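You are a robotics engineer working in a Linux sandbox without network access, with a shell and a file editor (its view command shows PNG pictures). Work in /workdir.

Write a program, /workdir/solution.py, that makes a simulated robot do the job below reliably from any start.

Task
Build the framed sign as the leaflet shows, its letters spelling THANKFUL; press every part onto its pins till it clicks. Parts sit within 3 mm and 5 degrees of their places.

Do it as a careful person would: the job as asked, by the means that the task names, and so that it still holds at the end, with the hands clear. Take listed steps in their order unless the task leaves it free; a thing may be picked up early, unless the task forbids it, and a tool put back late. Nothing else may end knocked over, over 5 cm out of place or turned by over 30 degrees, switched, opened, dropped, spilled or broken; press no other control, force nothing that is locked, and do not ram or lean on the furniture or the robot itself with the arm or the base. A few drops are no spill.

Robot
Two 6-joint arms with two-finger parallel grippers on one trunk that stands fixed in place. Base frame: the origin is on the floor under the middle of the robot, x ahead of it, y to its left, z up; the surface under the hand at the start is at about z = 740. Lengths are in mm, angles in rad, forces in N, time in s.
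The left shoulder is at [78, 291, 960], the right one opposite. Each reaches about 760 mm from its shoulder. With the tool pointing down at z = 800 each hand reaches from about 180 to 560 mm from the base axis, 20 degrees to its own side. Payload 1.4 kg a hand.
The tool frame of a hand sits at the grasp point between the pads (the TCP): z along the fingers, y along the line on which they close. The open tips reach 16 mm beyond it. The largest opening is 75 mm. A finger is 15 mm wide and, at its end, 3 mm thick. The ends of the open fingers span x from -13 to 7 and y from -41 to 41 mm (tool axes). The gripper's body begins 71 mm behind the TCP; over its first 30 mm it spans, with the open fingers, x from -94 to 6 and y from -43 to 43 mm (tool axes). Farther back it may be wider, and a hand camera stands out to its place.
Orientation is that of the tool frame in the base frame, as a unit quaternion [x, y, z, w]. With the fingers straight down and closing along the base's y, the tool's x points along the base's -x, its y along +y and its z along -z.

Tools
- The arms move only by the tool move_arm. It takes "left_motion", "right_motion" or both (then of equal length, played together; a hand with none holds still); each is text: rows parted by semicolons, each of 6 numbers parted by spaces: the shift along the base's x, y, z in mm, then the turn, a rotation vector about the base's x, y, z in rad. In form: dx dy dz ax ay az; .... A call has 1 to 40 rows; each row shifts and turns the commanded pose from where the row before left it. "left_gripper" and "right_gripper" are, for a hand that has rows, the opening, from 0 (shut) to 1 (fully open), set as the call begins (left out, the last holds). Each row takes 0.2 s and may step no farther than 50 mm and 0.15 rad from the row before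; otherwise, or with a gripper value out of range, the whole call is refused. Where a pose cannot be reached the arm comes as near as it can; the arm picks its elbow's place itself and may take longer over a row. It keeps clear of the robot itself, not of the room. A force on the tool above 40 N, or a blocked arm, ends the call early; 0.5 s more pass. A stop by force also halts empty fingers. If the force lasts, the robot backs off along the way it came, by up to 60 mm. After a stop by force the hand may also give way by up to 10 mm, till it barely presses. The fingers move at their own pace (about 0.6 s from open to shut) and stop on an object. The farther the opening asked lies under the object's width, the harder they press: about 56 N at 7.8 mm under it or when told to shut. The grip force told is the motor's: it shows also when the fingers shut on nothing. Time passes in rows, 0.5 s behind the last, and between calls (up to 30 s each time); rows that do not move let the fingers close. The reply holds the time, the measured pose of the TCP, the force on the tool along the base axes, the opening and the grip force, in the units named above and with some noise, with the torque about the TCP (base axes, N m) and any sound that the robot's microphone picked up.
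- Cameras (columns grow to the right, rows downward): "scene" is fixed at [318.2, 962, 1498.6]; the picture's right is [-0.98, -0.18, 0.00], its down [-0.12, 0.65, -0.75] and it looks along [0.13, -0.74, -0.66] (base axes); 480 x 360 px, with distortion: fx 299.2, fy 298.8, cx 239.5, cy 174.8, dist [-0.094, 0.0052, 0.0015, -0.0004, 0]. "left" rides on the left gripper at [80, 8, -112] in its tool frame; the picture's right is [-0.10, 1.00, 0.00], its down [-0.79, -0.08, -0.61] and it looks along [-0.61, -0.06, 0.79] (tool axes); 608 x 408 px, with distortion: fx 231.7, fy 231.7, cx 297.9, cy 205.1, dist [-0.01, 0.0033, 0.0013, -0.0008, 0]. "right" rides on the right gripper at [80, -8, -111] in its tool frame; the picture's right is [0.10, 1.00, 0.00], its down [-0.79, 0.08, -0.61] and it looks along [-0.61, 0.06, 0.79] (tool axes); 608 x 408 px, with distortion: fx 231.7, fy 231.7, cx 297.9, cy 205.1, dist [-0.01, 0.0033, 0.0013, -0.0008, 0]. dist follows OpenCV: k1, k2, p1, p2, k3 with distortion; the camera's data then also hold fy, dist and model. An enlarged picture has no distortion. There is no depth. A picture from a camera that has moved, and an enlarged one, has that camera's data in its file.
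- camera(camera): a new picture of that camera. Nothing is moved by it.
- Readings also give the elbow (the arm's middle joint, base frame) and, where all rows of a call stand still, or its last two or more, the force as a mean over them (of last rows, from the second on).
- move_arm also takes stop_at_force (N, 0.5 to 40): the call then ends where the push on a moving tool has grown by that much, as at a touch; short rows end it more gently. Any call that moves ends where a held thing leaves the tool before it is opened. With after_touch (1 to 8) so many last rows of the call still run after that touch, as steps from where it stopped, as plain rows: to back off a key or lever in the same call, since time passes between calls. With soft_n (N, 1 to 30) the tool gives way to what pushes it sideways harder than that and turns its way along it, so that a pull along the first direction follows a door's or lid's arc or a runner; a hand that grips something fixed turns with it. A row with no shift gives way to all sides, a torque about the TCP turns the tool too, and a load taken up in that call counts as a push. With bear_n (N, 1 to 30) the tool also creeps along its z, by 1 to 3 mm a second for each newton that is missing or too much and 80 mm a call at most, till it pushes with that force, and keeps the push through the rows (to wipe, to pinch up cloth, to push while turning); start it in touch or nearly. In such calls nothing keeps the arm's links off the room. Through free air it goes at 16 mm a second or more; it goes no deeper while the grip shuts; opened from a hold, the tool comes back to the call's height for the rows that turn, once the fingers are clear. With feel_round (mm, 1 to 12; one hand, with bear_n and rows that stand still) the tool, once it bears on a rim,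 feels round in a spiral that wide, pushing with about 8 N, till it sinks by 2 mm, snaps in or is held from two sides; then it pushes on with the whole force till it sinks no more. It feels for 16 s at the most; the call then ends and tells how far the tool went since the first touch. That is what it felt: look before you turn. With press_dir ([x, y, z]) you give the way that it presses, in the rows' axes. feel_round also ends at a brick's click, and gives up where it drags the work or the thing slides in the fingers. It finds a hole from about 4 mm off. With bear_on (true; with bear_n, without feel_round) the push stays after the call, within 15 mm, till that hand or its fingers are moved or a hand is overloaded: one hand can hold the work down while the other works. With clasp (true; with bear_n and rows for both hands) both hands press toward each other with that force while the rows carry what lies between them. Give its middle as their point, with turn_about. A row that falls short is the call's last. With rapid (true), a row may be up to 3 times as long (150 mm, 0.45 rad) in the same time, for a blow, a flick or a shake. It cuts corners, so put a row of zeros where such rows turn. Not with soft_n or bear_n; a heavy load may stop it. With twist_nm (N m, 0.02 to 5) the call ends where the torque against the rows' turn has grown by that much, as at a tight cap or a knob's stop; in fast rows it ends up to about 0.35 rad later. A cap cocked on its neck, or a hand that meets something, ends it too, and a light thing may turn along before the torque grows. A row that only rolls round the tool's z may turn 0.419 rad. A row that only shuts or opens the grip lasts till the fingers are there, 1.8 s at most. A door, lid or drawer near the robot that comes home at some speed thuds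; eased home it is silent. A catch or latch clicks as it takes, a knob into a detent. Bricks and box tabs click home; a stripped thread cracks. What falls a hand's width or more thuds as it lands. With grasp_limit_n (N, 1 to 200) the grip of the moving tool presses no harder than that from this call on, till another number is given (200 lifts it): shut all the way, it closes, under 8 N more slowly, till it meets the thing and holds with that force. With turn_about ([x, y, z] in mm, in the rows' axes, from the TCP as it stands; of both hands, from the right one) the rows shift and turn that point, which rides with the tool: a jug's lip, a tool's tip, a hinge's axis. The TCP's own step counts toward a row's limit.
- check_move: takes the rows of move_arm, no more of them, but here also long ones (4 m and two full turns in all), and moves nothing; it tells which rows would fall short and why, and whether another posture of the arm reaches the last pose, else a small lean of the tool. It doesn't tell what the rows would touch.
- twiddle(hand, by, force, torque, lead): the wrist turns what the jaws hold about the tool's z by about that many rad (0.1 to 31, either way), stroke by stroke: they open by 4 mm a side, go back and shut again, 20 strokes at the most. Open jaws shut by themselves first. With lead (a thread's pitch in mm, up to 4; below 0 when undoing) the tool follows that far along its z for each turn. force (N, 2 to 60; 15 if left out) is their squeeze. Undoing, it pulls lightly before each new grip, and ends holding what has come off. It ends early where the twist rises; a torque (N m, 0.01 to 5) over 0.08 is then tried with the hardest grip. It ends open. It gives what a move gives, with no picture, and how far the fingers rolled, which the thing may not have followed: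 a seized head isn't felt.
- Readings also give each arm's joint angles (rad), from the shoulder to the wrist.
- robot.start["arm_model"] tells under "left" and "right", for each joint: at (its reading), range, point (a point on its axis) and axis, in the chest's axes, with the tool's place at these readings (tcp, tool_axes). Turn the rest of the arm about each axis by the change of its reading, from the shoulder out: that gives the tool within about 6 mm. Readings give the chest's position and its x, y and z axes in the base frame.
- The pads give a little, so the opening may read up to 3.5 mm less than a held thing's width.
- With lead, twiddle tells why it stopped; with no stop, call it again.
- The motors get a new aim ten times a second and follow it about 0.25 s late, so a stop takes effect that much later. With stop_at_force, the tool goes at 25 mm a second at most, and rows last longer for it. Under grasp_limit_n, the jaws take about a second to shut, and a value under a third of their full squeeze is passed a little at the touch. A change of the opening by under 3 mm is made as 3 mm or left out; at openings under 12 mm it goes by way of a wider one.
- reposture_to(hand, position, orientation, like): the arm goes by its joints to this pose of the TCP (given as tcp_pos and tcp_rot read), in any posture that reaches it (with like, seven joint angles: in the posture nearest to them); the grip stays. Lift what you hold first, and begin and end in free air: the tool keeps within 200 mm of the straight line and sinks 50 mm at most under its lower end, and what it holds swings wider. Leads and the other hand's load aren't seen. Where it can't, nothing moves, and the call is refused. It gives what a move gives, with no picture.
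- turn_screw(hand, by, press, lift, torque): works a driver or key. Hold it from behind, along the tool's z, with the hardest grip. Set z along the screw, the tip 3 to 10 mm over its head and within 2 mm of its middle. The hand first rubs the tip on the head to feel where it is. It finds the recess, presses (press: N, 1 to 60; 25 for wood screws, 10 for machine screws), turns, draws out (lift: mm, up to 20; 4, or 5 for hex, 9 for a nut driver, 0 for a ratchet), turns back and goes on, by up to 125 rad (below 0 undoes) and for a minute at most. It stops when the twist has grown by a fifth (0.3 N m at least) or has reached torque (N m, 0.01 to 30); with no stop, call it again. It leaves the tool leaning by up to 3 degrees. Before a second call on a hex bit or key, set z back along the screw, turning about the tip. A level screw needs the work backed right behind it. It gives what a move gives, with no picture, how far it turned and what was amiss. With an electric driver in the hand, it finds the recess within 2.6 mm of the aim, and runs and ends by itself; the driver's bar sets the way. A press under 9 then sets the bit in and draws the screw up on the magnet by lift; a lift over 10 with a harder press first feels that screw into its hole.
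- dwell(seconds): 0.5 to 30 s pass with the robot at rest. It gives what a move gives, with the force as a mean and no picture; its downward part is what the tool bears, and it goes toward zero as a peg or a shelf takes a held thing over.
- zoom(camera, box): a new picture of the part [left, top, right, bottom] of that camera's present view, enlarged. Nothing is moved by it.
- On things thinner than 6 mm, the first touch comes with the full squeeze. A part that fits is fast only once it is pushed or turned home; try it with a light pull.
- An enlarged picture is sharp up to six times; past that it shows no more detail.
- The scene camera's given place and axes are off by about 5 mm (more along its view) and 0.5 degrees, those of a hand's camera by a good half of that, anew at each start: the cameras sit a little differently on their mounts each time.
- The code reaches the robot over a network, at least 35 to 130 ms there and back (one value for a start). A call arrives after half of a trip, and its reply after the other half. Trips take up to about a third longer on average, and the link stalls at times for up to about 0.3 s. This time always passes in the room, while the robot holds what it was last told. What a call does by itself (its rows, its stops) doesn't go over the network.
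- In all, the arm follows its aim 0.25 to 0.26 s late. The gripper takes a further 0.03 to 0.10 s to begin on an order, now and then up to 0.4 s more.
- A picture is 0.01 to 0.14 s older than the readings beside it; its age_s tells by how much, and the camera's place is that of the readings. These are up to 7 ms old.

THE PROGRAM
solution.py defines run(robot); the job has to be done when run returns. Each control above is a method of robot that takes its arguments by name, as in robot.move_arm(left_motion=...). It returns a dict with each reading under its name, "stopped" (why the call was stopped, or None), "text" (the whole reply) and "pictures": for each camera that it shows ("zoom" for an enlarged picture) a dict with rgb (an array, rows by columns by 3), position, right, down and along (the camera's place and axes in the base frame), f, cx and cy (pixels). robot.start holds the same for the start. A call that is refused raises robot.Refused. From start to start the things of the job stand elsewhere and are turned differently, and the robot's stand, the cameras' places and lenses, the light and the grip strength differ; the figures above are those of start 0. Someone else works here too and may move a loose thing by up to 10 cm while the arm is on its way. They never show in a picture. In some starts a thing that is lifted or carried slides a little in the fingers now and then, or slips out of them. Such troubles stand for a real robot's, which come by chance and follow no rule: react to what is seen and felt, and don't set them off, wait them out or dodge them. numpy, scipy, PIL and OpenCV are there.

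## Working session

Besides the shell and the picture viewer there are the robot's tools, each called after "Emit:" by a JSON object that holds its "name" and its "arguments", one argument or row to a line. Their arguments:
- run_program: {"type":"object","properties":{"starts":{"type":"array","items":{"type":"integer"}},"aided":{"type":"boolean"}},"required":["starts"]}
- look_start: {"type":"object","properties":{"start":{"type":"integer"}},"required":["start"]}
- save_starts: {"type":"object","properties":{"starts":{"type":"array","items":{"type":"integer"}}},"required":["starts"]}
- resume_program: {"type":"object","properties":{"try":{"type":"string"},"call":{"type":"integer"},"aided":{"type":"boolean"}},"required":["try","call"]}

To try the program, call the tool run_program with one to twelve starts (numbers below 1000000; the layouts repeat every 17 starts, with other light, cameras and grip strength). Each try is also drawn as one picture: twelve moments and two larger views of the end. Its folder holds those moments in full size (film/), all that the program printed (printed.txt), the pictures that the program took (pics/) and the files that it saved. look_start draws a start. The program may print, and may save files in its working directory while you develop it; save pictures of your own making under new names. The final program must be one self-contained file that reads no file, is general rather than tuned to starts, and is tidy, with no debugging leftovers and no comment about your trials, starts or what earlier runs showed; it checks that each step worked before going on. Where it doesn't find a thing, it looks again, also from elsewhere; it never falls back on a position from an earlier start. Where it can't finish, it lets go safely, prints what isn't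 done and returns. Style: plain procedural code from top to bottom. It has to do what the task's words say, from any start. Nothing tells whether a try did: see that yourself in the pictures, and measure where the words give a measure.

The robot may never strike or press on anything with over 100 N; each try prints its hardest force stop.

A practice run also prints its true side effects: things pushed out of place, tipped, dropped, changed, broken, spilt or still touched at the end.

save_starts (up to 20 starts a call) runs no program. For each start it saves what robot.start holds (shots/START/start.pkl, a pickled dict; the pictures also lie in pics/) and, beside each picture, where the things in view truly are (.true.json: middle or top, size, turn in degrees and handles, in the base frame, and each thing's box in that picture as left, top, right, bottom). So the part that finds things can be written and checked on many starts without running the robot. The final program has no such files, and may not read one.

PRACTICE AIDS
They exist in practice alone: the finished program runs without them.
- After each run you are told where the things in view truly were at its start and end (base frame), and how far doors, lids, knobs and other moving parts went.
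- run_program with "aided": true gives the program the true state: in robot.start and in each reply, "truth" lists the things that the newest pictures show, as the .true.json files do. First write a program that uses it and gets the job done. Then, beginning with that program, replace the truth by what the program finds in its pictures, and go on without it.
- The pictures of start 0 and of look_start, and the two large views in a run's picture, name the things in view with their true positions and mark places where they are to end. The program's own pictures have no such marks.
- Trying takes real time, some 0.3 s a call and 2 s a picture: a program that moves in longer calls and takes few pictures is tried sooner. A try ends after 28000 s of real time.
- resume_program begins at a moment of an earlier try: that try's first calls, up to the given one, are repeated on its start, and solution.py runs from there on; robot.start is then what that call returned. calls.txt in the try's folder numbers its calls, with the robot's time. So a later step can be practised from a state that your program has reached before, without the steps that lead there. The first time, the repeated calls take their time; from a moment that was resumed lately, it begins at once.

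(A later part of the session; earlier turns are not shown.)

```bash
cd /workdir; cat src/g_find.py
```

```text
# ---------------------------------------------------------------- finding the parts

SMALL = [kind for kind, shape in SHAPES.items() if shape['radius'] < 60]
LARGE = [kind for kind in SHAPES if kind not in SMALL]
WORK_LOW, WORK_HIGH = np.array([165, -850]), np.array([880, 730])


def items_of(part):
    """The part as a rigid group; the board with all that sits on it."""
    if part['kind'] != 'board':
        return [(part['kind'], EYE)]
    return [('board', EYE)] + [(other['kind'], other['seat']) for other in seated()]


def loose_parts():
    return [part for part in parts if part['seat'] is None and part['T'] is not None]


def seated():
    return [part for part in parts if part['seat'] is not None]


def standing(*left_out):
    """Kind and pose of all that is known to stand on the table."""
    return [(kind, part['T'] @ T) for part in loose_parts() if not any(part is other for other in left_out)
            for kind, T in items_of(part)]


def layers(kind, T):
    """The part's outlines at several heights, to draw its silhouette from."""
    shape = SHAPES[kind]
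    return [[place(T, np.c_[loop, np.full(len(loop), z)]) for loop in shape['loops']]
            for z in np.linspace(0, shape['h'], int(shape['h'] / 3) + 2)]


def in_front(picture, loop):
    """The piece of the outline that lies in front of the camera."""
    depth = project(picture, loop)[1] - 25
    following = np.roll(depth, -1)
    crossing = loop + (np.roll(loop, -1, 0) - loop) * (depth / (depth - following + 1e-9))[:, None]
    return np.stack([loop, crossing], 1)[np.c_[depth > 0, (depth > 0) != (following > 0)]]


def silhouette(picture, items):
    mask = np.zeros(np.add(picture['mask'].shape, 8), np.uint8)
    for kind, T in items:
        for layer in layers(kind, T):
            loops = [project(picture, in_front(picture, loop))[0] + 4 for loop in layer]
            if len(loops[0]):
                cv2.fillPoly(mask, [np.round(uv * 8).astype(np.int32) for uv in loops if len(uv)], 1, shift=3)
    return mask[4:-4, 4:-4]


def close_ups(hand, kind, T, border=8):
    """Enlarged pictures of a part: one of a small part, one of each end of a large one."""
    box = SHAPES[kind]['box']
    if kind in SMALL:
        return [shoot(hand, place(T, box), border)]
    return [shoot(hand, place(T, np.c_[np.clip(s * box[:, 0], 45, None) * s, box[:, 1:]]), border) for s in (-1, 1)]


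def outline_matches(picture, evidence, kinds, middle, extent):
    """(quality, kind, pose) of the best fits of the kinds' silhouettes to the evidence: 1 thing, -1 table."""
    radius = max(SHAPES[kind]['radius'] for kind in kinds)
    step = 1.25 if radius < 60 else 3.0
    half = int((max(extent, radius) + radius * .3 + 25) / step)
    grid = np.stack(np.meshgrid(*[np.arange(-half, half + 1) * step] * 2), -1) + middle
    uv, depth = project(picture, np.dstack([grid, np.full(grid.shape[:2], TABLE)]))
    top_view = cv2.remap(evidence, uv.astype(np.float32), None, cv2.INTER_LINEAR) * (depth > 20)
    matches = []
    for kind in kinds:
        turns = np.radians(np.arange(0, 360, 10) if kind in SMALL else np.arange(0, 180, 2.5))
        best = []
        for yaw in turns:
            outlines = [[(on_plane(picture, project(picture, X)[0], flat(*middle))) / step for X in layer]
                        for layer in layers(kind, flat(*middle, yaw))]
            points = np.vstack([layer[0] for layer in outlines])
            corner = np.floor(points.min(0)) - 3
            size = (points.max(0) - corner + 4).astype(int)
            if size.max() > 2 * half:
                continue
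            inside = np.zeros(size[::-1], np.uint8)
            for layer in outlines:
                cv2.fillPoly(inside, [np.round((X - corner) * 8).astype(np.int32) for X in layer], 1, shift=3)
            ring = cv2.dilate(inside, np.ones((5, 5))) - inside
            response = cv2.matchTemplate(top_view, np.float32(inside / inside.sum() - ring / ring.sum()), cv2.TM_CCORR)
            _, quality, _, at = cv2.minMaxLoc(response)
            best.append((quality / 2, kind, flat(*(middle + (at - corner - half) * step), yaw)))
        best.sort(key=lambda match: -match[0])
        distinct = []
        for match in best:
            if len(distinct) < 2 and all(abs(wrap(yaw_of(match[2]) - yaw_of(d[2]))) > .5 for d in distinct):
                distinct.append(match)
        matches += distinct
    return sorted(matches, key=lambda match: -match[0])


def best_fit(guesses, pictures, spread, others):
    """The (kind, pose) guess that fits the pictures best, with its lead over the best different one."""
    fits = []
    for kind, T in guesses:
        items = items_of(parts[0]) if kind == 'board' else [(kind, EYE)]
        found = fit(solid(items, others), T, spread, pictures)
        fits.append(dict(found, kind=kind, merit=found['score'] + (.3 if kind in SMALL else 1) * found['marks']))
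    best = max(fits, key=lambda f: f['merit'])
    rivals = [f['merit'] for f in fits if f['kind'] != best['kind']
              or best['kind'] not in REVERSIBLE and abs(wrap(yaw_of(f['T']) - yaw_of(best['T']))) > .5]
    return dict(best, lead=best['merit'] - max(rivals, default=0))


def evidence_in(picture):
    """1 where the picture shows something unknown, -1 where it shows the table, else 0."""
    known = cv2.dilate(silhouette(picture, standing()), np.ones((3, 3))) > 0
    thing = np.clip((-.19 - blueness(picture)) / .1, -1, 1)
    return np.where(picture['mask'] | known & (thing > 0), 0, thing).astype(np.float32)


def wholly_seen(picture, kind, T):
    return in_view(picture, place(T, SHAPES[kind]['box']), 1).sum() > 5


def large_guesses(picture, middle, extent, area):
    """Which large parts, at which poses, a blob may be; the likeliest first."""
    evidence, light = evidence_in(picture), picture['pixels'][..., 1]
    if parts[0]['T'] is None and area > 25000:
        matches = outline_matches(picture, evidence, ['board'], middle, extent)[:1]
    else:
        dark = np.minimum(evidence, np.where(light < .95 * np.median(light[evidence < 0]), 1, -np.abs(evidence)))
        matches = outline_matches(picture, evidence, ['top plank', 'long rail', 'short rail'], middle, extent)
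        matches += outline_matches(picture, np.float32(dark), ['word plank'], middle, extent)
        matches = [match for match in matches if match[0] > .45 and wholly_seen(picture, *match[1:])]
    if not matches:
        return []
    quality, kind, T = max(matches, key=lambda match: match[0] + .2 * (match[1] == 'word plank'))
    alike = ['top plank', 'bottom plank'] if kind == 'top plank' else [kind]
    return [(k, T @ flat(0, 0, a, 0)) for k in alike for a in ((0,) if k in REVERSIBLE else (0, np.pi))] \
        + [match[1:] for match in matches if match[0] > quality - .15 and match[1] in REVERSIBLE and match[2] is not T]


def identify(picture, blob, area):
    """Which part the blob (its pixels) is, as a fit; None if no part fits it well."""
    hand = picture['hand']
    xy = on_plane(picture, blob, flat(0, 0, 0, TABLE + 5))
    middle, extent = (xy.min(0) + xy.max(0)) / 2, (xy.max(0) - xy.min(0)).max() / 2
    if extent < 72:
        pictures = [shoot(hand, np.c_[xy, np.full(len(xy), TABLE + 5)], 10)]
        matches = outline_matches(pictures[0], evidence_in(pictures[0]), SMALL, middle, extent)
        guesses = [match[1:] for match in matches[:7] if match[0] > max(.4, matches[0][0] - .2)]
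        spread = [2, 2, 1.5, .006, .006, .07]
    else:
        guesses = large_guesses(picture, middle, extent, area)
        pictures = close_ups(hand, *guesses[0]) if guesses else []
        spread = [7, 7, 2, .006, .006, .03] if guesses and guesses[0][0] == 'board' else [4, 4, 2, .006, .006, .025]
    if guesses:
        found = best_fit(guesses, pictures, spread, standing())
        kind = found['kind']
        if found['score'] > .5:
            model = solid(items_of(parts[0]) if kind == 'board' else [(kind, EYE)], standing())
            found.update(fit(model, found['T'], [2, 2, 5, .012, .012, .01], pictures))
        if (kind == 'board' or wholly_seen(picture, kind, found['T'])) and found['score'] > .66 and found['lead'] > .1 \
                and found['marks'] > (.72 if kind == 'short rail' else .35):
            return dict(found, picture=pictures[0])


def record(found):
    """Enter a part that was identified; one that was known elsewhere has been moved."""
    same = [part for part in parts if part['kind'] == found['kind'] and part['seat'] is None and not part['fell']
            and (part['T'] is None or not any(other['fell'] for other in parts))]
    if not same:
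        return
    part = min(same, key=lambda p: 30 if p['T'] is None else norm(p['T'][:2, 3] - found['T'][:2, 3]))
    forget(part)
    part['T'] = levelled(found['T'])
    note_sighting(part, found, found['picture'])
    mark_table(place(part['T'], SHAPES[part['kind']]['cloud'])[:, :2])


def forget(part):
    if part['T'] is not None:
        part.update(last=part['T'], fell=part['askew'])
    part.update(T=None, askew=False)
    sightings[:] = [s for s in sightings if s['part'] is not part]


def mark_table(xy):
    cell = np.clip((xy - MAP_LOW) // MAP_STEP, 0, np.array(table_seen.shape[::-1]) - 1).astype(int)
    table_seen[cell[:, 1], cell[:, 0]] = 1


def take_stock(hand):
    """One wide picture: forget parts that have gone, identify new ones, and map where the table lies open.

    Gives the picture and the blobs left unexplained: x, y, area, and whether they join the surroundings."""
    picture = shoot(hand)
    eye, thing = picture['T'][:3, 3], blueness(picture) < -.19
    rows, columns = thing.shape
    uv = np.stack(np.meshgrid(np.arange(columns), np.arange(rows)), -1)
    xy = on_plane(picture, uv.reshape(-1, 2), flat(0, 0)).reshape(uv.shape)
    on_table = (xy > WORK_LOW).all(2) & (xy < WORK_HIGH).all(2)
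    near = on_table & (norm(xy - eye[:2]) < 1.9 * (eye[2] - TABLE))
    pixel = np.hypot(norm(xy - eye[:2]), eye[2] - TABLE) / picture['f']
    empty = (cv2.distanceTransform(np.uint8(~thing), cv2.DIST_L2, 3) - 3) * pixel > 3
    for part in loose_parts():
        core = (silhouette(picture, [(part['kind'], part['T'])]) > 0) & near & ~picture['mask'] & (pixel < 2.2)
        if (pixel[core] ** 2).sum() > 300 and empty[core].mean() > .12 \
                and fit(solid(items_of(part), standing(part)), part['T'], [3, 3, 3, .01, .01, .02], [picture])['score'] < .6:
            forget(part)
    regions = cv2.connectedComponents(np.uint8(thing & ~picture['mask']))[1]
    surroundings = np.isin(regions, regions[thing & ~on_table & ~picture['mask']])
    tried, unknown = np.zeros_like(near), []
    while missing():
        known = cv2.dilate(silhouette(picture, standing()), np.ones((5, 5))) > 0
        fresh = cv2.morphologyEx(np.uint8(thing & near & ~picture['mask'] & ~known), cv2.MORPH_OPEN, np.ones((2, 2)))
        count, labels = cv2.connectedComponents(fresh)
        blobs = [((pixel[blob] ** 2).sum(), blob) for blob in (labels == i for i in range(1, count)) if not tried[blob].all()]
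        blobs = [(area, blob) for area, blob in blobs if area > 300]
        if not blobs:
            break
        area, blob = min(blobs, key=lambda b: b[0])
        cut = (cv2.dilate(np.uint8(blob), np.ones((5, 5))) > 0) & (picture['mask'] | ~near)
        cut_off = cut.any() or blob[[0, 1, -1]].any() or blob[:, [0, 1, -1]].any()
        found = None if cut_off and area < 2500 else identify(picture, uv[blob], area)
        lacking = len(missing())
        if found is not None:
            record(found)
        if len(missing()) == lacking:
            tried |= blob
            unknown.append(np.r_[xy[blob].mean(0), area, surroundings[blob].mean() > .5])
    mark_table(xy[near & ~thing & ~picture['mask']])
    return picture, unknown


def convincing(found):
    return found['score'] > .66 and found['good'] > 30 and (found['marks'] > .35 or found['marked'] < 12)


def certain(found):
    return convincing(found) and found['score'] > .8 and (found['marks'] > .6 or found['marked'] < 12)


def merit(found):
    return found['score'] + .3 * found['marks']


def measure(hand, part, spread=3.0):
    """Fit the part near where it is thought to lie, in close-ups from where the hand is."""
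    pictures, fits = close_ups(hand, part['kind'], part['T'], 5 + 2 * spread), []
    for s, rise in ((spread, spread / 2), (spread, .5), (2.5 * spread, spread), (2.5 * spread, .5)):
        spin = s / SHAPES[part['kind']]['radius']
        lean = max(spin / 2, .03) if part['askew'] else .002 * s
        fits.append(fit(solid(items_of(part), standing(part)), part['T'], [s, s, rise, lean, lean, spin], pictures))
        if certain(fits[-1]):
            break
    return max(filter(convincing, fits), key=merit, default=None)


def faces_of(kind):
    """Points on the part's top and underside."""
    cloud = SHAPES[kind]['cloud'] * (1, 1, 0)
    return np.vstack([cloud, cloud + (0, 0, SHAPES[kind]['h'])])


def let_fall(kind, T, eye):
    """The pose slid along the line of sight till the part rests on the table or on what is known to stand there."""
    lifts = np.arange(40) * 1.5
    for _ in range(2):
        X = place(T, faces_of(kind))
        sunk = X[:, 2].min() - TABLE
        stuck = clash(standing(), X + np.outer(lifts - sunk, (0, 0, 1))[:, None], -1.5)
        ray = eye - X.mean(0)
        T = pose(np.eye(3), ray / ray[2] * (lifts[stuck].max(initial=0) - sunk)) @ T
    return T


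def supported(kind, T):
    """Whether the part could stay as it lies, on the table and on what is known to stand there."""
    shape, X = SHAPES[kind], place(T, faces_of(kind))
    lower = X - (0, 0, 3 + shape['radius'] / 30)
    touching = (lower[:, 2] < TABLE) | clash(standing(), lower[:, None], 5)
    middle = place(T, np.r_[shape['centre'], shape['h'] / 2])
    return touching.any() and cv2.pointPolygonTest(cv2.convexHull(np.float32(X[touching, :2])), middle[:2], True) > -3


def any_turns(kind, yaw):
    """The ways in which a part that fell, turned by yaw, may lie."""
    if kind in LARGE:
        rolls = (0, .3, -.3, .7, -.7, QUARTER) if kind in REVERSIBLE else (0, .17, -.17, .4, -.4)
        a, pitch, roll = (g.ravel() for g in np.meshgrid(yaw + np.arange(-20, 21) * .035, (0, .08, -.08, .17, -.17), rolls))
        return about(2, a) @ about(1, pitch) @ about(0, roll)
    leans = [(0, 0)] + [(lean, 2 * np.pi * (i + .5) / count) for lean, count in ((.3, 6), (.62, 10), (1, 12), (1.45, 12))
                        for i in range(count)]
    return np.array([about(2, way) @ about(1, lean) @ about(2, a) @ about(0, flip) for lean, way in leans
                     for flip in (0, np.pi) for a in np.arange(0, 2 * np.pi, .16 if lean < .7 else .26)])


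def lying_guesses(picture, kind, centre, yaw):
    """Poses round the centre at which the part's edges, turned any way, lie on edges that nothing known explains."""
    shape, plane = SHAPES[kind], flat(*centre[:2], 0, TABLE + 15)
    step = 1.4 if kind in SMALL else 2.2
    span, rim = int(105 / step), int((1.25 * shape['radius'] + 25) / step)
    grid = np.stack(np.meshgrid(*[np.arange(-span - rim, span + rim + 1) * step] * 2, 0), -1)[:, :, 0]
    X = place(plane, grid.reshape(-1, 3))
    uv = np.float32(project(picture, X)[0].reshape(*grid.shape[:2], 2))
    view = cv2.remap(np.sqrt(cv2.GaussianBlur(picture['pixels'], (0, 0), .8)), uv, None, cv2.INTER_LINEAR)
    dx, dy = (cv2.Sobel(view, -1, *order) / 4 for order in ((1, 0), (0, 1)))
    doubled = ((dx + 1j * dy) ** 2).mean(2) * in_view(picture, X).reshape(grid.shape[:2])
    strength = np.maximum(np.sqrt(np.abs(doubled)) - .15, 0)
    across = np.array([strength / (strength + .5) * np.maximum(np.cos(np.angle(doubled) - a), 0) ** 2
                       for a in np.arange(8) * np.pi / 4], np.float32)

    def cells(S):
        a, b = (on_plane(picture, project(picture, S[:, :3] + s * S[:, 3:6])[0], plane) / step for s in (0, .1))
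        way = np.round(np.arctan2(*(b - a).T[::-1]) * 8 / np.pi + 4).astype(int) % 8
        return np.c_[way, np.round(a[:, ::-1]).astype(int)]

    for way, row, column in cells(solid(standing())(EYE, picture, 2)) + (0, span + rim, span + rim):
        if min(row, column) > 1:
            across[np.arange(way - 1, way + 2) % 8, row - 1:row + 2, column - 1:column + 2] = 0
    across = np.array([cv2.blur(cv2.dilate(layer, np.ones((3, 3))), (3, 3)) for layer in across]) - .3
    eye, middle, matches = picture['T'][:3, 3], np.r_[shape['centre'], shape['h'] / 2], []
    for R in any_turns(kind, yaw):
        T = pose(R, plane[:3, 3] - R @ middle)
        local = place(inv(T), eye)
        S = edges(shape, local, 4 if kind in SMALL else 9)
        S = S[(S[:, 6] < HOLE) & ~hidden(shape, local, S[:, :3], -.35)]
        facing = abs(local[2] - middle[2]) / norm(local - middle)
        weights = np.where(S[:, 6] < FOOT, 1, 1 - .6 * facing) * np.where(S[:, 6] == CREASE, min(3 * facing, 1), 1)
        votes = sum(weight * across[way, rim + row:rim + row + 2 * span + 1, rim + column:rim + column + 2 * span + 1]
                    for weight, (way, row, column) in zip(weights.tolist(), cells(np.c_[place(T, S[:, :3]), S[:, 3:6] @ R.T])))
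        _, quality, _, at = cv2.minMaxLoc(votes)
        matches.append((quality, pose(np.eye(3), np.r_[np.subtract(at, span) * step, 0]) @ T))
    guesses = []
    for T in (let_fall(kind, T, eye) for _, T in sorted(matches, key=lambda match: -match[0])[:400] if len(guesses) < 14):
        if supported(kind, T) and all(norm(offset(T, U) * (1, 1, 0, 18, 18, shape['radius'])) > 10 for U in guesses):
            guesses.append(T)
    return guesses


def hunt(hand, part, centre):
    """Look round the centre for a part that fell, however it lies and whatever it lies on."""
    kind, shape = part['kind'], SHAPES[part['kind']]
    model, tip = solid([(kind, EYE)], standing()), 3 / shape['radius']
    reach = 100 + shape['radius']
    picture = shoot(hand, np.array([(*(centre[:2] + xy), TABLE + 15) for xy in rect(1.7 * reach, 1.7 * reach)]))

    def refine(guesses, pictures, spread):
        fits = [fit(model, T, spread * np.array([3, 3, 3, .13, .13, tip]) if kind in SMALL else
                    spread * np.array([4, 4, 4, *(.03 + .12 * np.abs(T[:2, 0])), tip]), pictures, place(T, shape['box']).mean(0))
                for T in guesses]
        fits = [f for f in fits if f['good'] > 30 and not clash(standing(), place(f['T'], faces_of(kind)) + (0, 0, 6), -4)
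                and supported(kind, let_fall(kind, f['T'], picture['T'][:3, 3]))]
        return sorted(fits, key=lambda f: -merit(f) - .04 * f['T'][2, 2])

    fits = refine(lying_guesses(picture, kind, centre, yaw_of(part['last'])), [picture], 1)[:4]
    if fits:
        fits = refine([f['T'] for f in fits], close_ups(hand, kind, fits[0]['T'], 12), .4)
    if fits and fits[0]['score'] > .7 and (convincing(fits[0]) or abs(fits[0]['T'][2, 2]) < .6):
        T = fits[0]['T']
        if kind in TURNED_OVER and T[:3, 2] @ part['last'][:3, 2] < 0:
            T = T @ TURNED_OVER[kind]
        part['askew'] = np.abs(place(T, shape['box'][:4] * .8)[:, 2] - TABLE).max() > 5
        part.update(T=T if part['askew'] else levelled(T), fell=False)


def board_outline(picture):
    """The bare board's pose from its warm-coloured outline, with the camera's pose still rough."""
    blue = blueness(picture)
    warm = cv2.morphologyEx(np.uint8((blue < -.65) & ~picture['mask']), cv2.MORPH_OPEN, np.ones((5, 5)))
    beside_table = cv2.dilate(np.uint8((blue > -.19) & ~picture['mask']), np.ones((7, 7)))
    half, best = SHAPES['board']['high'], None
    for contour in cv2.findContours(warm, cv2.RETR_EXTERNAL, cv2.CHAIN_APPROX_NONE)[0]:
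        uv = contour[:, 0]
        rim = uv[beside_table[uv[:, 1], uv[:, 0]] > 0].astype(float)
        middle, size, angle = cv2.minAreaRect(np.float32(on_plane(picture, uv, flat(0, 0, 0, TABLE + 7))))
        if len(rim) < 100 or min(size) < 120 or max(size) > 600 or not (150 < middle[0] < 750 and abs(middle[1]) < 500):
            continue
        guess = flat(*middle, np.radians(angle + 90 * (size[1] > size[0])), TABLE + 7)

        def distances(d):
            outside = (np.abs(on_plane(picture, rim, moved(guess, d, guess[:3, 3]))) - half).max(1)
            return np.r_[outside * np.sqrt(100 / len(rim)), d / (100, 100, 20, .07, .07, 1)]

        result = least_squares(distances, np.zeros(6), loss='soft_l1', x_scale=(1, 1, 1, .005, .005, .005))
        cover = (np.abs(distances(result.x)[:-6]) < 3 * np.sqrt(100 / len(rim))).mean()
        if cover > .7 and (best is None or cover * len(rim) > best[0]):
            best = cover * len(rim), moved(guess, result.x, guess[:3, 3]) @ flat(0, 0, 0, -7)


def calibrate_on_board(hand):
    """Learn the arm's errors from how its camera sees the board out of several postures."""
    board, used, views = parts[0], [], 0
    target = np.array([450, 0, TABLE]) if board['T'] is None else board['T'][:3, 3]
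    for attempt in range(9):
        choices = viewpoints(hand, target, 370 if views < 3 else 260)
        view = another_view(choices, used)
        bring(hand, choices[0] if view is None else view, gap=0)
        picture = shoot(hand)
        rough = board_outline(picture)
        if rough is None:
            continue
        pictures = [picture] + close_ups(hand, 'board', rough)
        found = best_fit([('board', rough), ('board', rough @ flat(0, 0, np.pi, 0))], pictures,
                         [4, 4, 4, .015, .015, .015], ())
        target = np.r_[rough[:2, 3], TABLE]
        askew = views > 2 and found['T'][2, 2] < np.cos(.025)
        if found['score'] > .7 and found['lead'] > .08 and not askew:
            if board['T'] is not None and views and norm(board['T'][:2, 3] - found['T'][:2, 3]) > 25:
                forget(board)
            if board['T'] is None:
                board['T'] = levelled(found['T'])
            note_sighting(board, found, picture)
            calibrate_arms()
            views += 1
            if views == 4:
                break
    return views > 1


SURVEY = [(260, .55, 985, 0), (450, .5, 940, .2), (450, -.05, 940, .2), (430, -.6, 940, .2), (260, -.5, 985, 0)]
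SECOND_SURVEY = [(350, .9, 950, .1), (230, 0, 970, -.2), (370, .2, 960, 0), (370, -.3, 960, 0), (350, -.9, 950, .1)]


def missing():
    return [part for part in parts if part['T'] is None and part['seat'] is None]


def survey(hand, views, calibrating=False):
    unknown = []
    for view in views:
        bring(hand, around_base(hand, *view), gap=0)
        known = loose_parts()
        picture, blobs = take_stock(hand)
        unknown += blobs
        if calibrating:
            for part in known:
                if part['T'] is not None and part['kind'] in LARGE \
                        and in_view(picture, place(part['T'], SHAPES[part['kind']]['box'])).all():
                    found = fit(solid(items_of(part), standing(part)), part['T'], [2, 2, 2, .006, .006, .008], [picture])
                    if found['score'] > .6:
                        note_sighting(part, found, picture)
            calibrate_arms()
        elif not missing():
            break
    return unknown


def look_at(target, used, distance=260):
    """Take stock round the target from a viewpoint not used yet."""
    hands = sorted(HANDS, key=lambda hand: hand != nearer_hand(target))
    for hand in hands:
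        view = another_view(viewpoints(hand, np.r_[target[:2], TABLE], distance), used)
        if view is not None:
            bring(hand, view, gap=0)
            for part in missing():
                if part['fell']:
                    hunt(hand, part, target)
            return take_stock(hand)[1]
    return []


def promise(blob, unknown):
    """How likely an unexplained blob is to be one of the missing parts."""
    fitting = any((part['kind'] in SMALL) == (blob[2] < 2500) for part in missing())
    return min(sum(norm(other[:2] - blob[:2]) < 40 for other in unknown), 2) + 2 * fitting - 4 * blob[3]


def find_missing(unknown=()):
    """Look for the parts whose place is unknown: where they last were, at unexplained blobs, then everywhere."""
    unknown = list(unknown)
    for part in missing():
        used = []
        for distance in (280, 330, 230):
            if part['T'] is None and part['last'] is not None:
                unknown += look_at(part['last'][:3, 3], used, distance + SHAPES[part['kind']]['radius'] / 3)
    used = []
    for views in ((), SECOND_SURVEY, SURVEY):
        for hand in HANDS:
            if missing():
                unknown += survey(hand, views)
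        visited = []
        for blob in sorted(unknown, key=lambda blob: -promise(blob, unknown)):
            explained = clash(standing(), np.r_[blob[:2], TABLE][None], 10)
            if missing() and not explained and len(visited) < 6 and all(norm(blob[:2] - xy) > 60 for xy in visited):
                visited.append(blob[:2])
                look_at(blob, used, 240 if blob[2] < 2500 else 330)
        unknown = []
    return not missing()


def get_ready(the_robot):
    """Set up the state, calibrate cameras and arms, and find all parts."""
    global robot
    robot = the_robot
    parts[:] = [dict(kind=kind, T=None, seat=None, last=None, fell=False, askew=False, tumbled=False, failures=0) for kind in KIT]
    sightings.clear()
    heard.clear()
    table_seen[:] = 0
    arms.update({hand: dict(error=np.zeros(len(ERROR_SPREAD)), stays=False, load=None, shots=0) for hand in HANDS})
    take_readings(robot.start)
    for hand, arm in arms.items():
        data = robot.start['pictures'][hand]
        arm['command'] = arm['read']
        arm['mount'] = arm['told mount'] = inv(arm['read']) @ camera_pose(data)
        arm['lens'] = dict(f=data['f'], c=np.array([data['cx'], data['cy']]))
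        arm['size'] = np.array(data['rgb'].shape[1::-1], float)
    unknown = []
    for hand in HANDS:
        for bearing in (.3, -.2, .7, -.6):
            bring(hand, around_base(hand, 260, bearing, 960), gap=FULL_GAP)
            set_gap(hand, FULL_GAP)
            if calibrate_mount(hand):
                break
        if not calibrate_on_board(hand):
            return False
        mark_table(place(parts[0]['T'], SHAPES['board']['cloud'])[:, :2])
        unknown += survey(hand, SURVEY, True)
    return find_missing(unknown)
```

```bash
cd /workdir; cat src/h_hand.py src/i_plan.py
```

```text
# ---------------------------------------------------------------- grasps and clearance

def finger_cloud():
    points = []
    for z in (16, 13, 10, 7, 3, -2, -7, -12, -20, -30, -40, -50, -62):
        back, outer, rear = (np.interp(-z, (-16, 11.2, 62), values) for values in ((-4.8, -28.5, -72), (3, 7.6, 28), (3, 5, 12)))
        for s in np.linspace(0, 1, 4 if z > -10 else 6):
            points += [(6.5 + s * (back - 6.5), y, z) for y in (0, outer + s * (rear - outer))]
    return np.array(points)


FINGER_CLOUD = finger_cloud()
BODY_CLOUD = np.array([(x, y, z) for x in np.linspace(-94, 6, 8) for y in np.linspace(-43, 43, 7) for z in (-70, -84)]
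                      + [(30 * np.cos(a) - 44, 30 * np.sin(a), z) for a in np.arange(12) * np.pi / 6 for z in (-105, -130, -160)]
                      + [(86 + x, y, z - 120) for x, z in ((18, 0), (0, 18), (-18, 0), (0, -18)) for y in (-22, 0, 22)])
GRIPPER = np.vstack([FINGER_CLOUD, FINGER_CLOUD * (1, -1, 1), BODY_CLOUD])
JAW = np.repeat([(0, .5, 0), (0, -.5, 0), (0, 0, 0)], [len(FINGER_CLOUD), len(FINGER_CLOUD), len(BODY_CLOUD)], 0)


def gripper_points(T, gap):
    """Points on the gripper at the poses T; those of its body are lowered by a safe distance."""
    X = place(T, GRIPPER + np.multiply.outer(gap, JAW))
    X[..., 2] -= np.clip(-GRIPPER[:, 2] / 12, 0, 5)
    return X


def clash(items, X, grow):
    """Which of the point sets X come within grow mm, sideways, of the (kind, pose) items."""
    hit = np.zeros(X.shape[:-1], bool)
    for kind, T in items:
        shape = SHAPES[kind]
        corners = place(T, shape['box'])
        near = (X < corners.max(0) + (grow, grow, 0)).all(-1) & (X[..., :2] > corners.min(0)[:2] - grow).all(-1)
        P = place(inv(T), X[near])
        inside = (depth_in(shape, P[:, :2]) > -grow) & (P[:, 2] < shape['h'])
        for x, y, radius, height in shape['pins']:
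            inside |= (norm(P[:, :2] - (x, y)) < radius + grow + .5) & (P[:, 2] < shape['h'] + height)
        hit[near] |= inside & (P[:, 2] > -max(grow, 0) - 2)
    return hit.any(-1)


def in_the_way(X, grow, *left_out):
    """For each of the point sets X, which of the parts it meets."""
    return np.stack([clash(standing(*(other for other in parts if other is not part), *left_out), X, grow)
                     for part in parts], -1)


def over_table(X):
    """Which of the points lie over table that was seen, and so not beyond its edge or at the leaflet."""
    closed = cv2.morphologyEx(np.uint8(table_seen), cv2.MORPH_CLOSE, np.ones((7, 7)))
    cell = np.clip((X[..., :2] - MAP_LOW) // MAP_STEP, 0, np.array(closed.shape[::-1]) - 1).astype(int)
    return closed[cell[..., 1], cell[..., 0]] > 0


def room_cost(X):
    """Infinite for gripper points in the table or the robot's stand, high for those that may meet the leaflet."""
    x, y, z = np.moveaxis(X, -1, 0)
    barred = (z < TABLE) | (np.abs(y) < 448) & ((x < 135) | (x < 172) & (z < 865))
    return np.where(barred.any(-1), np.inf, 30.0 * ((x > 620) & ~over_table(X)).any(-1))


def reach_cost(hand, T, least=4.0):
    """Grows as the poses T, or those a little above them, come near the arm's limits."""
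    room = np.minimum(margin(hand, T), margin(hand, raised(T, 45)) + 4)
    return np.where(room > least, 12 / np.maximum(room, 1.5) + 4 * (room < 6), np.inf)


# Where the pads close on the small parts: x, y, the turn from closing along y, and the width there.
GRIP_SPOTS = {'T': [(0, 0, 0, 44), (0, 17.5, QUARTER, 33)],
              'H': [(12, 0, 0, 44), (-10, 0, 0, 44), (0, 0, QUARTER, 33)],
              'A': [(6.8, 0, 0, 44), (-6.8, 0, 0, 44)],
              'N': [(12, 0, 0, 44), (-10, 0, 0, 44), (0, 0, QUARTER, 33)],
              'K': [(-10, 0, 0, 44), (11, 0, 0, 44), (.2, -17, QUARTER, 32.4)],
              'F': [(-10, 0, 0, 44), (0, 17.5, QUARTER, 33)],
              'U': [(8, 0, 0, 44), (-8, 0, 0, 44), (0, 3, QUARTER, 33)],
              'L': [(-10, 0, 0, 44), (0, -17.5, QUARTER, 33)],
              'left sprig': [(-21, 1.8, 0, 34.2), (3, -1.8, 0, 37.7)],
              'right sprig': [(21, 1.8, 0, 34.2), (-3, -1.8, 0, 37.7)],
              'heart': [(0, 8, QUARTER, 42.2)]}
TIP_HEIGHTS = {'word plank': [5, 11.6], 'long rail': [13], 'short rail': [13, 19.4], 'board': [12.5]}


def grip_spots(kind):
    shape = SHAPES[kind]
    if kind == 'board':
        return [(x, y, angle, 2 * radius) for x, y, radius, height in shape['pins'] if height > 10
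                for angle in np.arange(6) * np.pi / 6]
    return GRIP_SPOTS.get(kind) or [(x, 0, 0, 2 * shape['high'][1]) for x in (-130, -90, -60, -30, 0, 30, 60, 90, 130)
                                    if abs(x) < shape['high'][0] - 12]


def make_grasps(kind):
    """Ways to hold the part: tool poses in its frame, widths, and costs for carrying it and for seating it."""
    shape, rows = SHAPES[kind], []
    marks = np.array([(x, y, shape['h']) for x, y, *_ in (*shape['holes'], *shape['pins'])])
    for x, y, angle, width in grip_spots(kind):
        for yaw in (angle, angle + np.pi):
            for tilt in (-.2, 0, .2, .4, .6, .8):
                for tip in TIP_HEIGHTS.get(kind, [3]):
                    G = downward(np.zeros(3), yaw, tilt)
                    G[:2, 3], G[2, 3] = (x, y) - place(G, (5 * max(tilt, 0) - 1, 0, 12))[:2], \
                        tip - place(G, FINGER_EDGE)[:, 2].min()
                    ahead = place(inv(G), marks)[:, 0]
                    carry = 3 * (tilt - .1) ** 2 + 4 / (shape['top'] - tip)
                    carry += 0 if kind == 'board' else (x / 70) ** 2 * (1 + (kind == 'word plank'))
                    seats = abs(x) < 65 and tilt < .5 and ((ahead > -92) & (ahead < 74)).any() and (angle == 0 or kind == 'heart')
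                    rows.append((G, width, width + OPEN_BY, carry, carry + 3 * (tilt - .15) ** 2 if seats else np.inf, EYE))
    return dict(zip(GRASP_KEYS, map(np.array, zip(*rows))))


OPEN_BY = 14.0
GRASP_KEYS = ('G', 'width', 'opening', 'carry', 'seating', 'release')
GRASPS = {kind: make_grasps(kind) for kind in SHAPES}


def gentlest_release(kind, G, width):
    """The pose, as upright and low as the gripper allows, from which the held part settles right side up; and its cost.

    A rail that is upside down can only be rolled onto its side at first."""
    rail = kind.endswith('rail')
    axis = np.array([1, 0, 0]) if rail else np.cross(G[:3, 2], (0, 0, -1))
    angle = np.arange(-2.2, 2.2, .05) if rail else np.arange(0, 1.5, .05)
    rolls = rail * np.round(angle / QUARTER)
    lean = np.abs(angle - rolls * QUARTER)
    T = pose(turn(np.outer(angle, axis / (norm(axis) + 1e-9))), np.zeros(3))
    lowest = place(T, faces_of(kind))[..., 2].min(1)
    lift = np.maximum(-lowest, 1.5 - gripper_points(T @ G, np.full(len(T), width + 6))[..., 2].min(1))
    cost = 2 * lean ** 2 + 30 * np.maximum(lean - (.5 if rail else 1.1), 0) + 12 * np.abs(rolls) + (lift + lowest) / 15 \
        + 50 * ((T @ G)[:, 2, 2] > -.3)
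    return raised(T, lift)[cost.argmin()], cost.min()


def grasps_of(part):
    """The usual grasps; for a part that lies askew, grasps from above by any pair of its sides or by its faces."""
    kind, shape, T, rows = part['kind'], SHAPES[part['kind']], part['T'], []
    if not part['askew']:
        return GRASPS[kind]
    holds = [((x, y), about(2, angle)[:, 1], width) for x, y, angle, width in grip_spots(kind)]
    inner = np.argwhere(shape['depth'][::20, ::20] > 3)[:, ::-1] * 5 + shape['low'] - 12
    holds += [(xy, (0, 0, 1), shape['h']) for xy in ([hold[0] for hold in holds] if kind in LARGE else inner[::3])]
    for xy, axis, width in holds:
        for y in (T[:3, :3] @ axis, -T[:3, :3] @ axis):
            z = (0, 0, -1) + y[2] * y
            for tilt, depth in product((-.35, 0, .3, .55, .8), (11, 13.5, 16)) if abs(y[2]) < .72 else ():
                R = np.c_[np.cross(y, z) / norm(z), y, z / norm(z)] @ about(1, -tilt)
                G = inv(T) @ pose(R, place(T, (*xy, shape['h'] / 2)) - R @ (4 * tilt - 1, 0, depth))
                release, cost = gentlest_release(kind, G, width)
                cost += tilt ** 2 + 3 * y[2] ** 2 + ((depth - 10) / 5) ** 2 + (norm(xy - shape['centre']) / 60) ** 2
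                rows += [(G, width, width + more, cost + 20 / more, np.inf, release) for more in (OPEN_BY, 7)
                         if not clash([(kind, EYE)], gripper_points(G, width + more), 1)]
    return dict(zip(GRASP_KEYS, map(np.array, zip(*rows)))) if rows else GRASPS[kind]


def one_of(grasps, i):
    return {key: column[i] for key, column in grasps.items()}


def grip_costs(hand, part, T, grasps):
    """Cost of each grasp of the part as it lies at T, and for each which parts are in its way."""
    W = T @ grasps['G']
    cost, blocked = reach_cost(hand, W), np.zeros((len(W), len(parts)), bool)
    ok = np.isfinite(cost)
    X = gripper_points(W[ok], grasps['opening'][ok])
    cost[ok] += room_cost(X)
    blocked[ok] = in_the_way(X, 1.5 if part['askew'] else 3, part)
    return cost, blocked


def seat_costs(hand, kind, seat, board):
    """The seat's variants for a board at the given pose, each with the cost of seating the part by each grasp."""
    grasps, ways = GRASPS[kind], []
    last = next(i for i, step in enumerate(STEPS) if any(T is seat for _, T in step))
    neighbours = [('board', board)] + [(k, board @ T) for step in STEPS[:last + 1] for k, T in step if T is not seat]
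    for variant in (seat, seat @ flat(0, 0, np.pi, 0))[:1 + (kind in REVERSIBLE)]:
        W = board @ variant @ grasps['G']
        cost = grasps['seating'] + 2 * reach_cost(hand, W)
        ok = np.isfinite(cost)
        X = gripper_points(W[ok], grasps['width'][ok] + 3)
        cost[ok] += room_cost(X) + np.where(clash(neighbours, X, .8), np.inf, 0) + clash(neighbours, X, 2.5)
        ways.append((variant, cost))
    return ways


# ---------------------------------------------------------------- planning
# Costs are in rough units of effort and risk; clearing one part out of the way counts about 6.

BOARD_HOME = (333.0, -35.0)
DIRECT_LIMIT = 9.0
chance = np.random.default_rng(1)


def board_home():
    """Where both arms reach all seats: across the front of the robot, turned the nearer way."""
    return flat(*BOARD_HOME, np.copysign(QUARTER, yaw_of(parts[0]['T'])))


def board_at_home():
    d = offset(parts[0]['T'], board_home())
    return norm(d[:2]) < 15 and abs(d[5]) < .08


def open_seats(kind):
    taken = [part['seat'][:3, 3] for part in seated()]
    return [T for k, T in SEATS if k == kind and not any(np.allclose(T[:3, 3], p) for p in taken)]


def seating_by_hand(kind, seat):
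    """For each hand, the cost of seating the part by each grasp once the board is at home."""
    board = parts[0]['T'] if board_at_home() else board_home()
    return {hand: np.min([cost for _, cost in seat_costs(hand, kind, seat, board)], 0) for hand in HANDS}


def whim(part, shape):
    """Random costs that grow with each failure, so that the next try goes another way."""
    return chance.random(shape) * min(part['failures'], 4) * 1.2


def distance_to_shoulder(T):
    return min(norm(T[:2, 3] - base[:2]) for base in BASE.values())


def clearing_costs(fixed):
    """What it takes to get each part out of the way; the board and the fixed ones must stay."""
    return np.array([0 if part['T'] is None else 1e3 if part is parts[0] or any(part is other for other in fixed)
                     else 6 + max(distance_to_shoulder(part['T']) - 500, 0) / 12 for part in parts])


def plan_direct(part, seat):
    """The cheapest way to take the part from where it lies straight to the seat."""
    best, grasps = dict(cost=np.inf), GRASPS[part['kind']]
    for hand in HANDS:
        pick, blocked = grip_costs(hand, part, part['T'], grasps)
        for variant, seating in seat_costs(hand, part['kind'], seat, parts[0]['T']):
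            cost = np.where(blocked.any(1), np.inf, pick + seating)
            i = (cost + whim(part, len(cost))).argmin()
            if cost[i] < best['cost']:
                best = dict(cost=cost[i], part=part, hand=hand, grasp=one_of(grasps, i), seat=variant)
    return best


def plan_carry(part, grasps, keep_free):
    """How to carry the part to a free spot, if possible one from which it can go straight to its seat."""
    kind, options = part['kind'], []
    shape, seating = SHAPES[kind], seating_by_hand(kind, open_seats(kind)[0])
    spots = flat(*chance.uniform((200, -680, -np.pi), (580, 680, np.pi), (2500 if kind in SMALL else 6000, 3)).T)
    spots = spots[over_table(place(spots, shape['box'][:4] * 1.15)).all(1) & (place(spots, shape['box'])[..., 0].min(1) > 180)]
    spots = spots[~in_the_way(place(spots, shape['cloud']), 11, part).any(1)]
    apart = 45 if part['askew'] else 18
    room = np.stack([place(spots, shape['cloud'][::2] + (x, y, 0)) for x, y in rect(1.4 * apart, 1.4 * apart)], 1)
    spot_cost = in_the_way(room, 11, part).sum((1, 2)) * .7 + ~over_table(room).all((1, 2)) * 2 * part['askew'] \
        + norm(spots[:, :2, 3] - part['T'][:2, 3]) / 250 + np.array([max(distance_to_shoulder(T) - 360, 0) / 50 for T in spots])
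    onward = np.full(len(spots), 12.0)
    for hand, cost in seating.items():
        useful = np.argsort(cost)[:16]
        onward = np.minimum(onward, (reach_cost(hand, spots[:, None] @ GRASPS[kind]['G'][useful]) + cost[useful]).min(1))
    setting = grasps['release'] @ grasps['G']
    for hand in HANDS:
        pick, blocked = grip_costs(hand, part, part['T'], grasps)
        pick = np.where(blocked.any(1), np.inf, pick + grasps['carry'] + whim(part, len(pick)))
        useful = np.argsort(pick)[:16]
        cost = reach_cost(hand, spots[:, None] @ setting[useful]) + pick[useful]
        options += [(c.min() + spot_cost[i] + onward[i], hand, useful[c.argmin()], i) for i, c in enumerate(cost)
                    if np.isfinite(c.min())]
    best = dict(cost=np.inf)
    for cost, hand, j, i in sorted(options):
        if cost > best['cost']:
            break
        if clash([(kind, spots[i])], keep_free, 11):
            continue
        X = gripper_points(spots[i] @ setting[j], grasps['width'][j] + 6)
        cost += room_cost(X) + 1e3 * in_the_way(X, 8, part).any()
        if cost < min(best['cost'], 100):
            cost += min(access_at(part, spots[i], GRASPS[kind], seating, np.full(len(parts), 20))[0], 12) - onward[i]
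        if cost < min(best['cost'], 100):
            best = dict(cost=cost, hand=hand, grasp=one_of(grasps, j), spot=spots[i] @ grasps['release'][j])
    return best


def access_at(part, T, grasps, seating, clearing):
    """Cost of picking the part up if it lay at T, the parts in the way of that, and the room that the gripper needs."""
    best = np.inf, np.zeros(len(parts), bool), np.empty((0, 3))
    for hand in HANDS:
        if norm(T[:2, 3] - BASE[hand][:2]) < 700 + SHAPES[part['kind']]['radius']:
            cost, blocked = grip_costs(hand, part, T, grasps)
            cost = cost + blocked @ clearing + np.minimum(seating[hand], grasps['carry'] + 4)
            i = cost.argmin()
            if cost[i] < best[0]:
                best = cost[i], blocked[i], gripper_points(T @ grasps['G'][i], grasps['opening'][i])
    return best


def fingertip_at(point, yaw, tilt, roll):
    """Tool poses that bring the lowest edge of the shut fingers' tips to the points."""
    T = downward(np.zeros(3), yaw, tilt, roll)
    corners = place(T, [(.8, y, TIP) for y in (-3, 3)])
    lowest = np.where(corners[..., :1, 2:] < corners[..., 1:, 2:], corners[..., :1, :], corners[..., 1:, :])[..., 0, :]
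    return pose(T[..., :3, :3], point - lowest)


def hooks(part, pull):
    """Tool poses with the shut fingers behind an edge or a pin of the part, to draw it along, and their costs."""
    shape, small = SHAPES[part['kind']], part['kind'] in SMALL
    u = pull[:2] @ part['T'][:2, :2]
    rim = along(shape['loops'][0], 4 if small else 8)
    ahead = np.roll(rim, -1, 0) - np.roll(rim, 1, 0)
    rim = rim[(ahead[:, 0] * u[1] - ahead[:, 1] * u[0]) / norm(ahead) > (.65 if small else .88)]
    holds = [(x, y, 0, shape['h']) for x, y in rim]
    holds += [(x - radius * u[0], y - radius * u[1], shape['h'], shape['h'] + height) for x, y, radius, height in shape['pins']]
    holds = np.array(holds).reshape(-1, 4)
    aside = np.abs((holds[:, :2] - shape['centre']) @ (-u[1], u[0])) / (7 if small else 11)
    i, tilt, roll, shallow = (g.ravel() for g in np.meshgrid(
        np.flatnonzero(aside < 2.5 + 3 * min(part['failures'], 3)), [.05, .3, .55, .75, .9, 1.0, 1.06], [-QUARTER, QUARTER], [0, 1]))
    slope = np.tan(tilt + .17)
    depth = np.minimum(holds[i, 3] - holds[i, 2] - 2, np.where(shallow, 4, np.maximum(14 / slope, 6.5)))
    beyond = depth * slope + np.where(shallow, 1.5, 4)
    points = place(part['T'], np.c_[holds[i, :2] - np.outer(beyond, u), holds[i, 3] - depth])
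    return fingertip_at(points, np.arctan2(-pull[1], -pull[0]), tilt, roll), 2 * tilt ** 2 + np.minimum(aside[i] ** 2, 6 + aside[i]) + 4 * shallow


def plan_access(part, grasps, seating, fixed):
    """How to get at the part: a stroke that rakes it into reach, if any, and the parts to clear away for that."""
    shape, clearing = SHAPES[part['kind']], clearing_costs(fixed)
    cost, blocked, room = access_at(part, part['T'], grasps, seating, clearing)
    best = dict(cost=cost, blocked=blocked, room=room, way=None)
    if part['askew']:
        return best
    lengths = np.arange(1, 20) * 15.0
    for angle in chance.uniform(0, 1) + np.radians(np.arange(0, 360, 12)):
        pull = np.array([np.cos(angle), np.sin(angle), 0])
        poses, base_cost = hooks(part, pull)
        for hand in HANDS:
            cost = 2 + base_cost + reach_cost(hand, poses, 0) + whim(part, len(poses))
            W, cost = poses[cost < best['cost']], cost[cost < best['cost']]
            X = gripper_points(W, np.zeros(len(W)))
            in_landing = in_the_way(X, 3, part)
            cost += room_cost(X + (0, 0, 2)) + 1e3 * clash([(part['kind'], part['T'])], X, .5)
            if not (cost + in_landing @ clearing < best['cost']).any():
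                continue
            i = (cost + in_landing @ clearing).argmin()
            shifts = pose(np.eye(3), np.outer(lengths, pull))
            bodies = place(shifts @ part['T'], shape['cloud'])
            swept = np.concatenate([bodies, place(shifts, X[i])], 1)
            met = np.logical_or.accumulate(in_the_way(swept, 6, part)) | in_landing[i]
            possible = np.logical_and.accumulate((margin(hand, shifts @ W[i]) > 0) & (bodies[..., 0].min(1) > 180)
                                                 & (room_cost(place(shifts, X[i] + (0, 0, 2))) < 40)
                                                 & (over_table(bodies).mean(1) > .9))
            for k in np.flatnonzero(possible)[1:]:
                so_far = cost[i] + lengths[k] / 70 + met[k] @ clearing
                if so_far < best['cost']:
                    rest, blocked, room = access_at(part, shifts[k] @ part['T'], grasps, seating, clearing * ~met[k])
                    if so_far + rest < best['cost']:
                        best = dict(cost=so_far + rest, blocked=met[k] | blocked, room=np.vstack([*swept[:k + 1], X[i], room]),
                                    way=(lengths[k] + 8) * pull, hand=hand, hook=inv(part['T']) @ W[i])
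    return best


def board_grasps():
    """Grasps to slide the board by: its dowels, and the large parts that are fast on it."""
    sets = [GRASPS['board']] + [dict(GRASPS[part['kind']], G=part['seat'] @ GRASPS[part['kind']]['G'])
                                for part in seated() if part['kind'] in LARGE]
    grasps = {key: np.concatenate([one[key] for one in sets]) for key in sets[0]}
    free = ~clash(items_of(parts[0]), gripper_points(grasps['G'], grasps['opening']), 1.5)
    return one_of(grasps, free)


def plan_slide():
    """The board's way home, the parts that lie in it, and for each hand the grasp that takes it farthest along it."""
    board, home = parts[0], board_home()
    start, grasps = levelled(board['T']), board_grasps()
    count = int(norm(offset(start, home) * (1, 1, 1, 0, 0, 200)) / 13) + 2
    path = np.array([blend(start, home, s) for s in np.linspace(0, 1, count)])
    swept = place(path[1:], SHAPES['board']['cloud'])
    blocked, holds = in_the_way(swept, 9, board).any(0), {}
    for hand, side in zip(HANDS, (1, -1)):
        W, best = path[:, None] @ grasps['G'], np.inf
        costs = np.where(side * (W[..., 1, 3] - path[:, None, 1, 3]) > 40, reach_cost(hand, W), np.inf)
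        for i in np.flatnonzero(costs[:2].max(0) < 8):
            X = gripper_points(W[:, i], grasps['opening'][i])
            crossing = np.maximum(25 - (side * (X[..., 1] - path[:, None, 1, 3])).min(1), 0)
            cost = costs[:, i] + room_cost(X) + crossing / 8 + 10 * (in_the_way(X, 3, board) & ~blocked).any(1)
            steps = np.logical_and.accumulate(cost < 8).sum()
            total = 20 * (count - steps) / count + 2 * (steps < count) + cost[:steps].max(initial=0) + grasps['carry'][i] \
                + whim(board, ())
            if steps > 1 and total < best:
                best, holds[hand] = total, dict(one_of(grasps, i), steps=steps)
    steps = min(hold['steps'] for hold in holds.values()) if len(holds) == 2 else 0
    return dict(blocked=blocked, room=np.vstack(swept), holds=holds, path=path[:steps])
```

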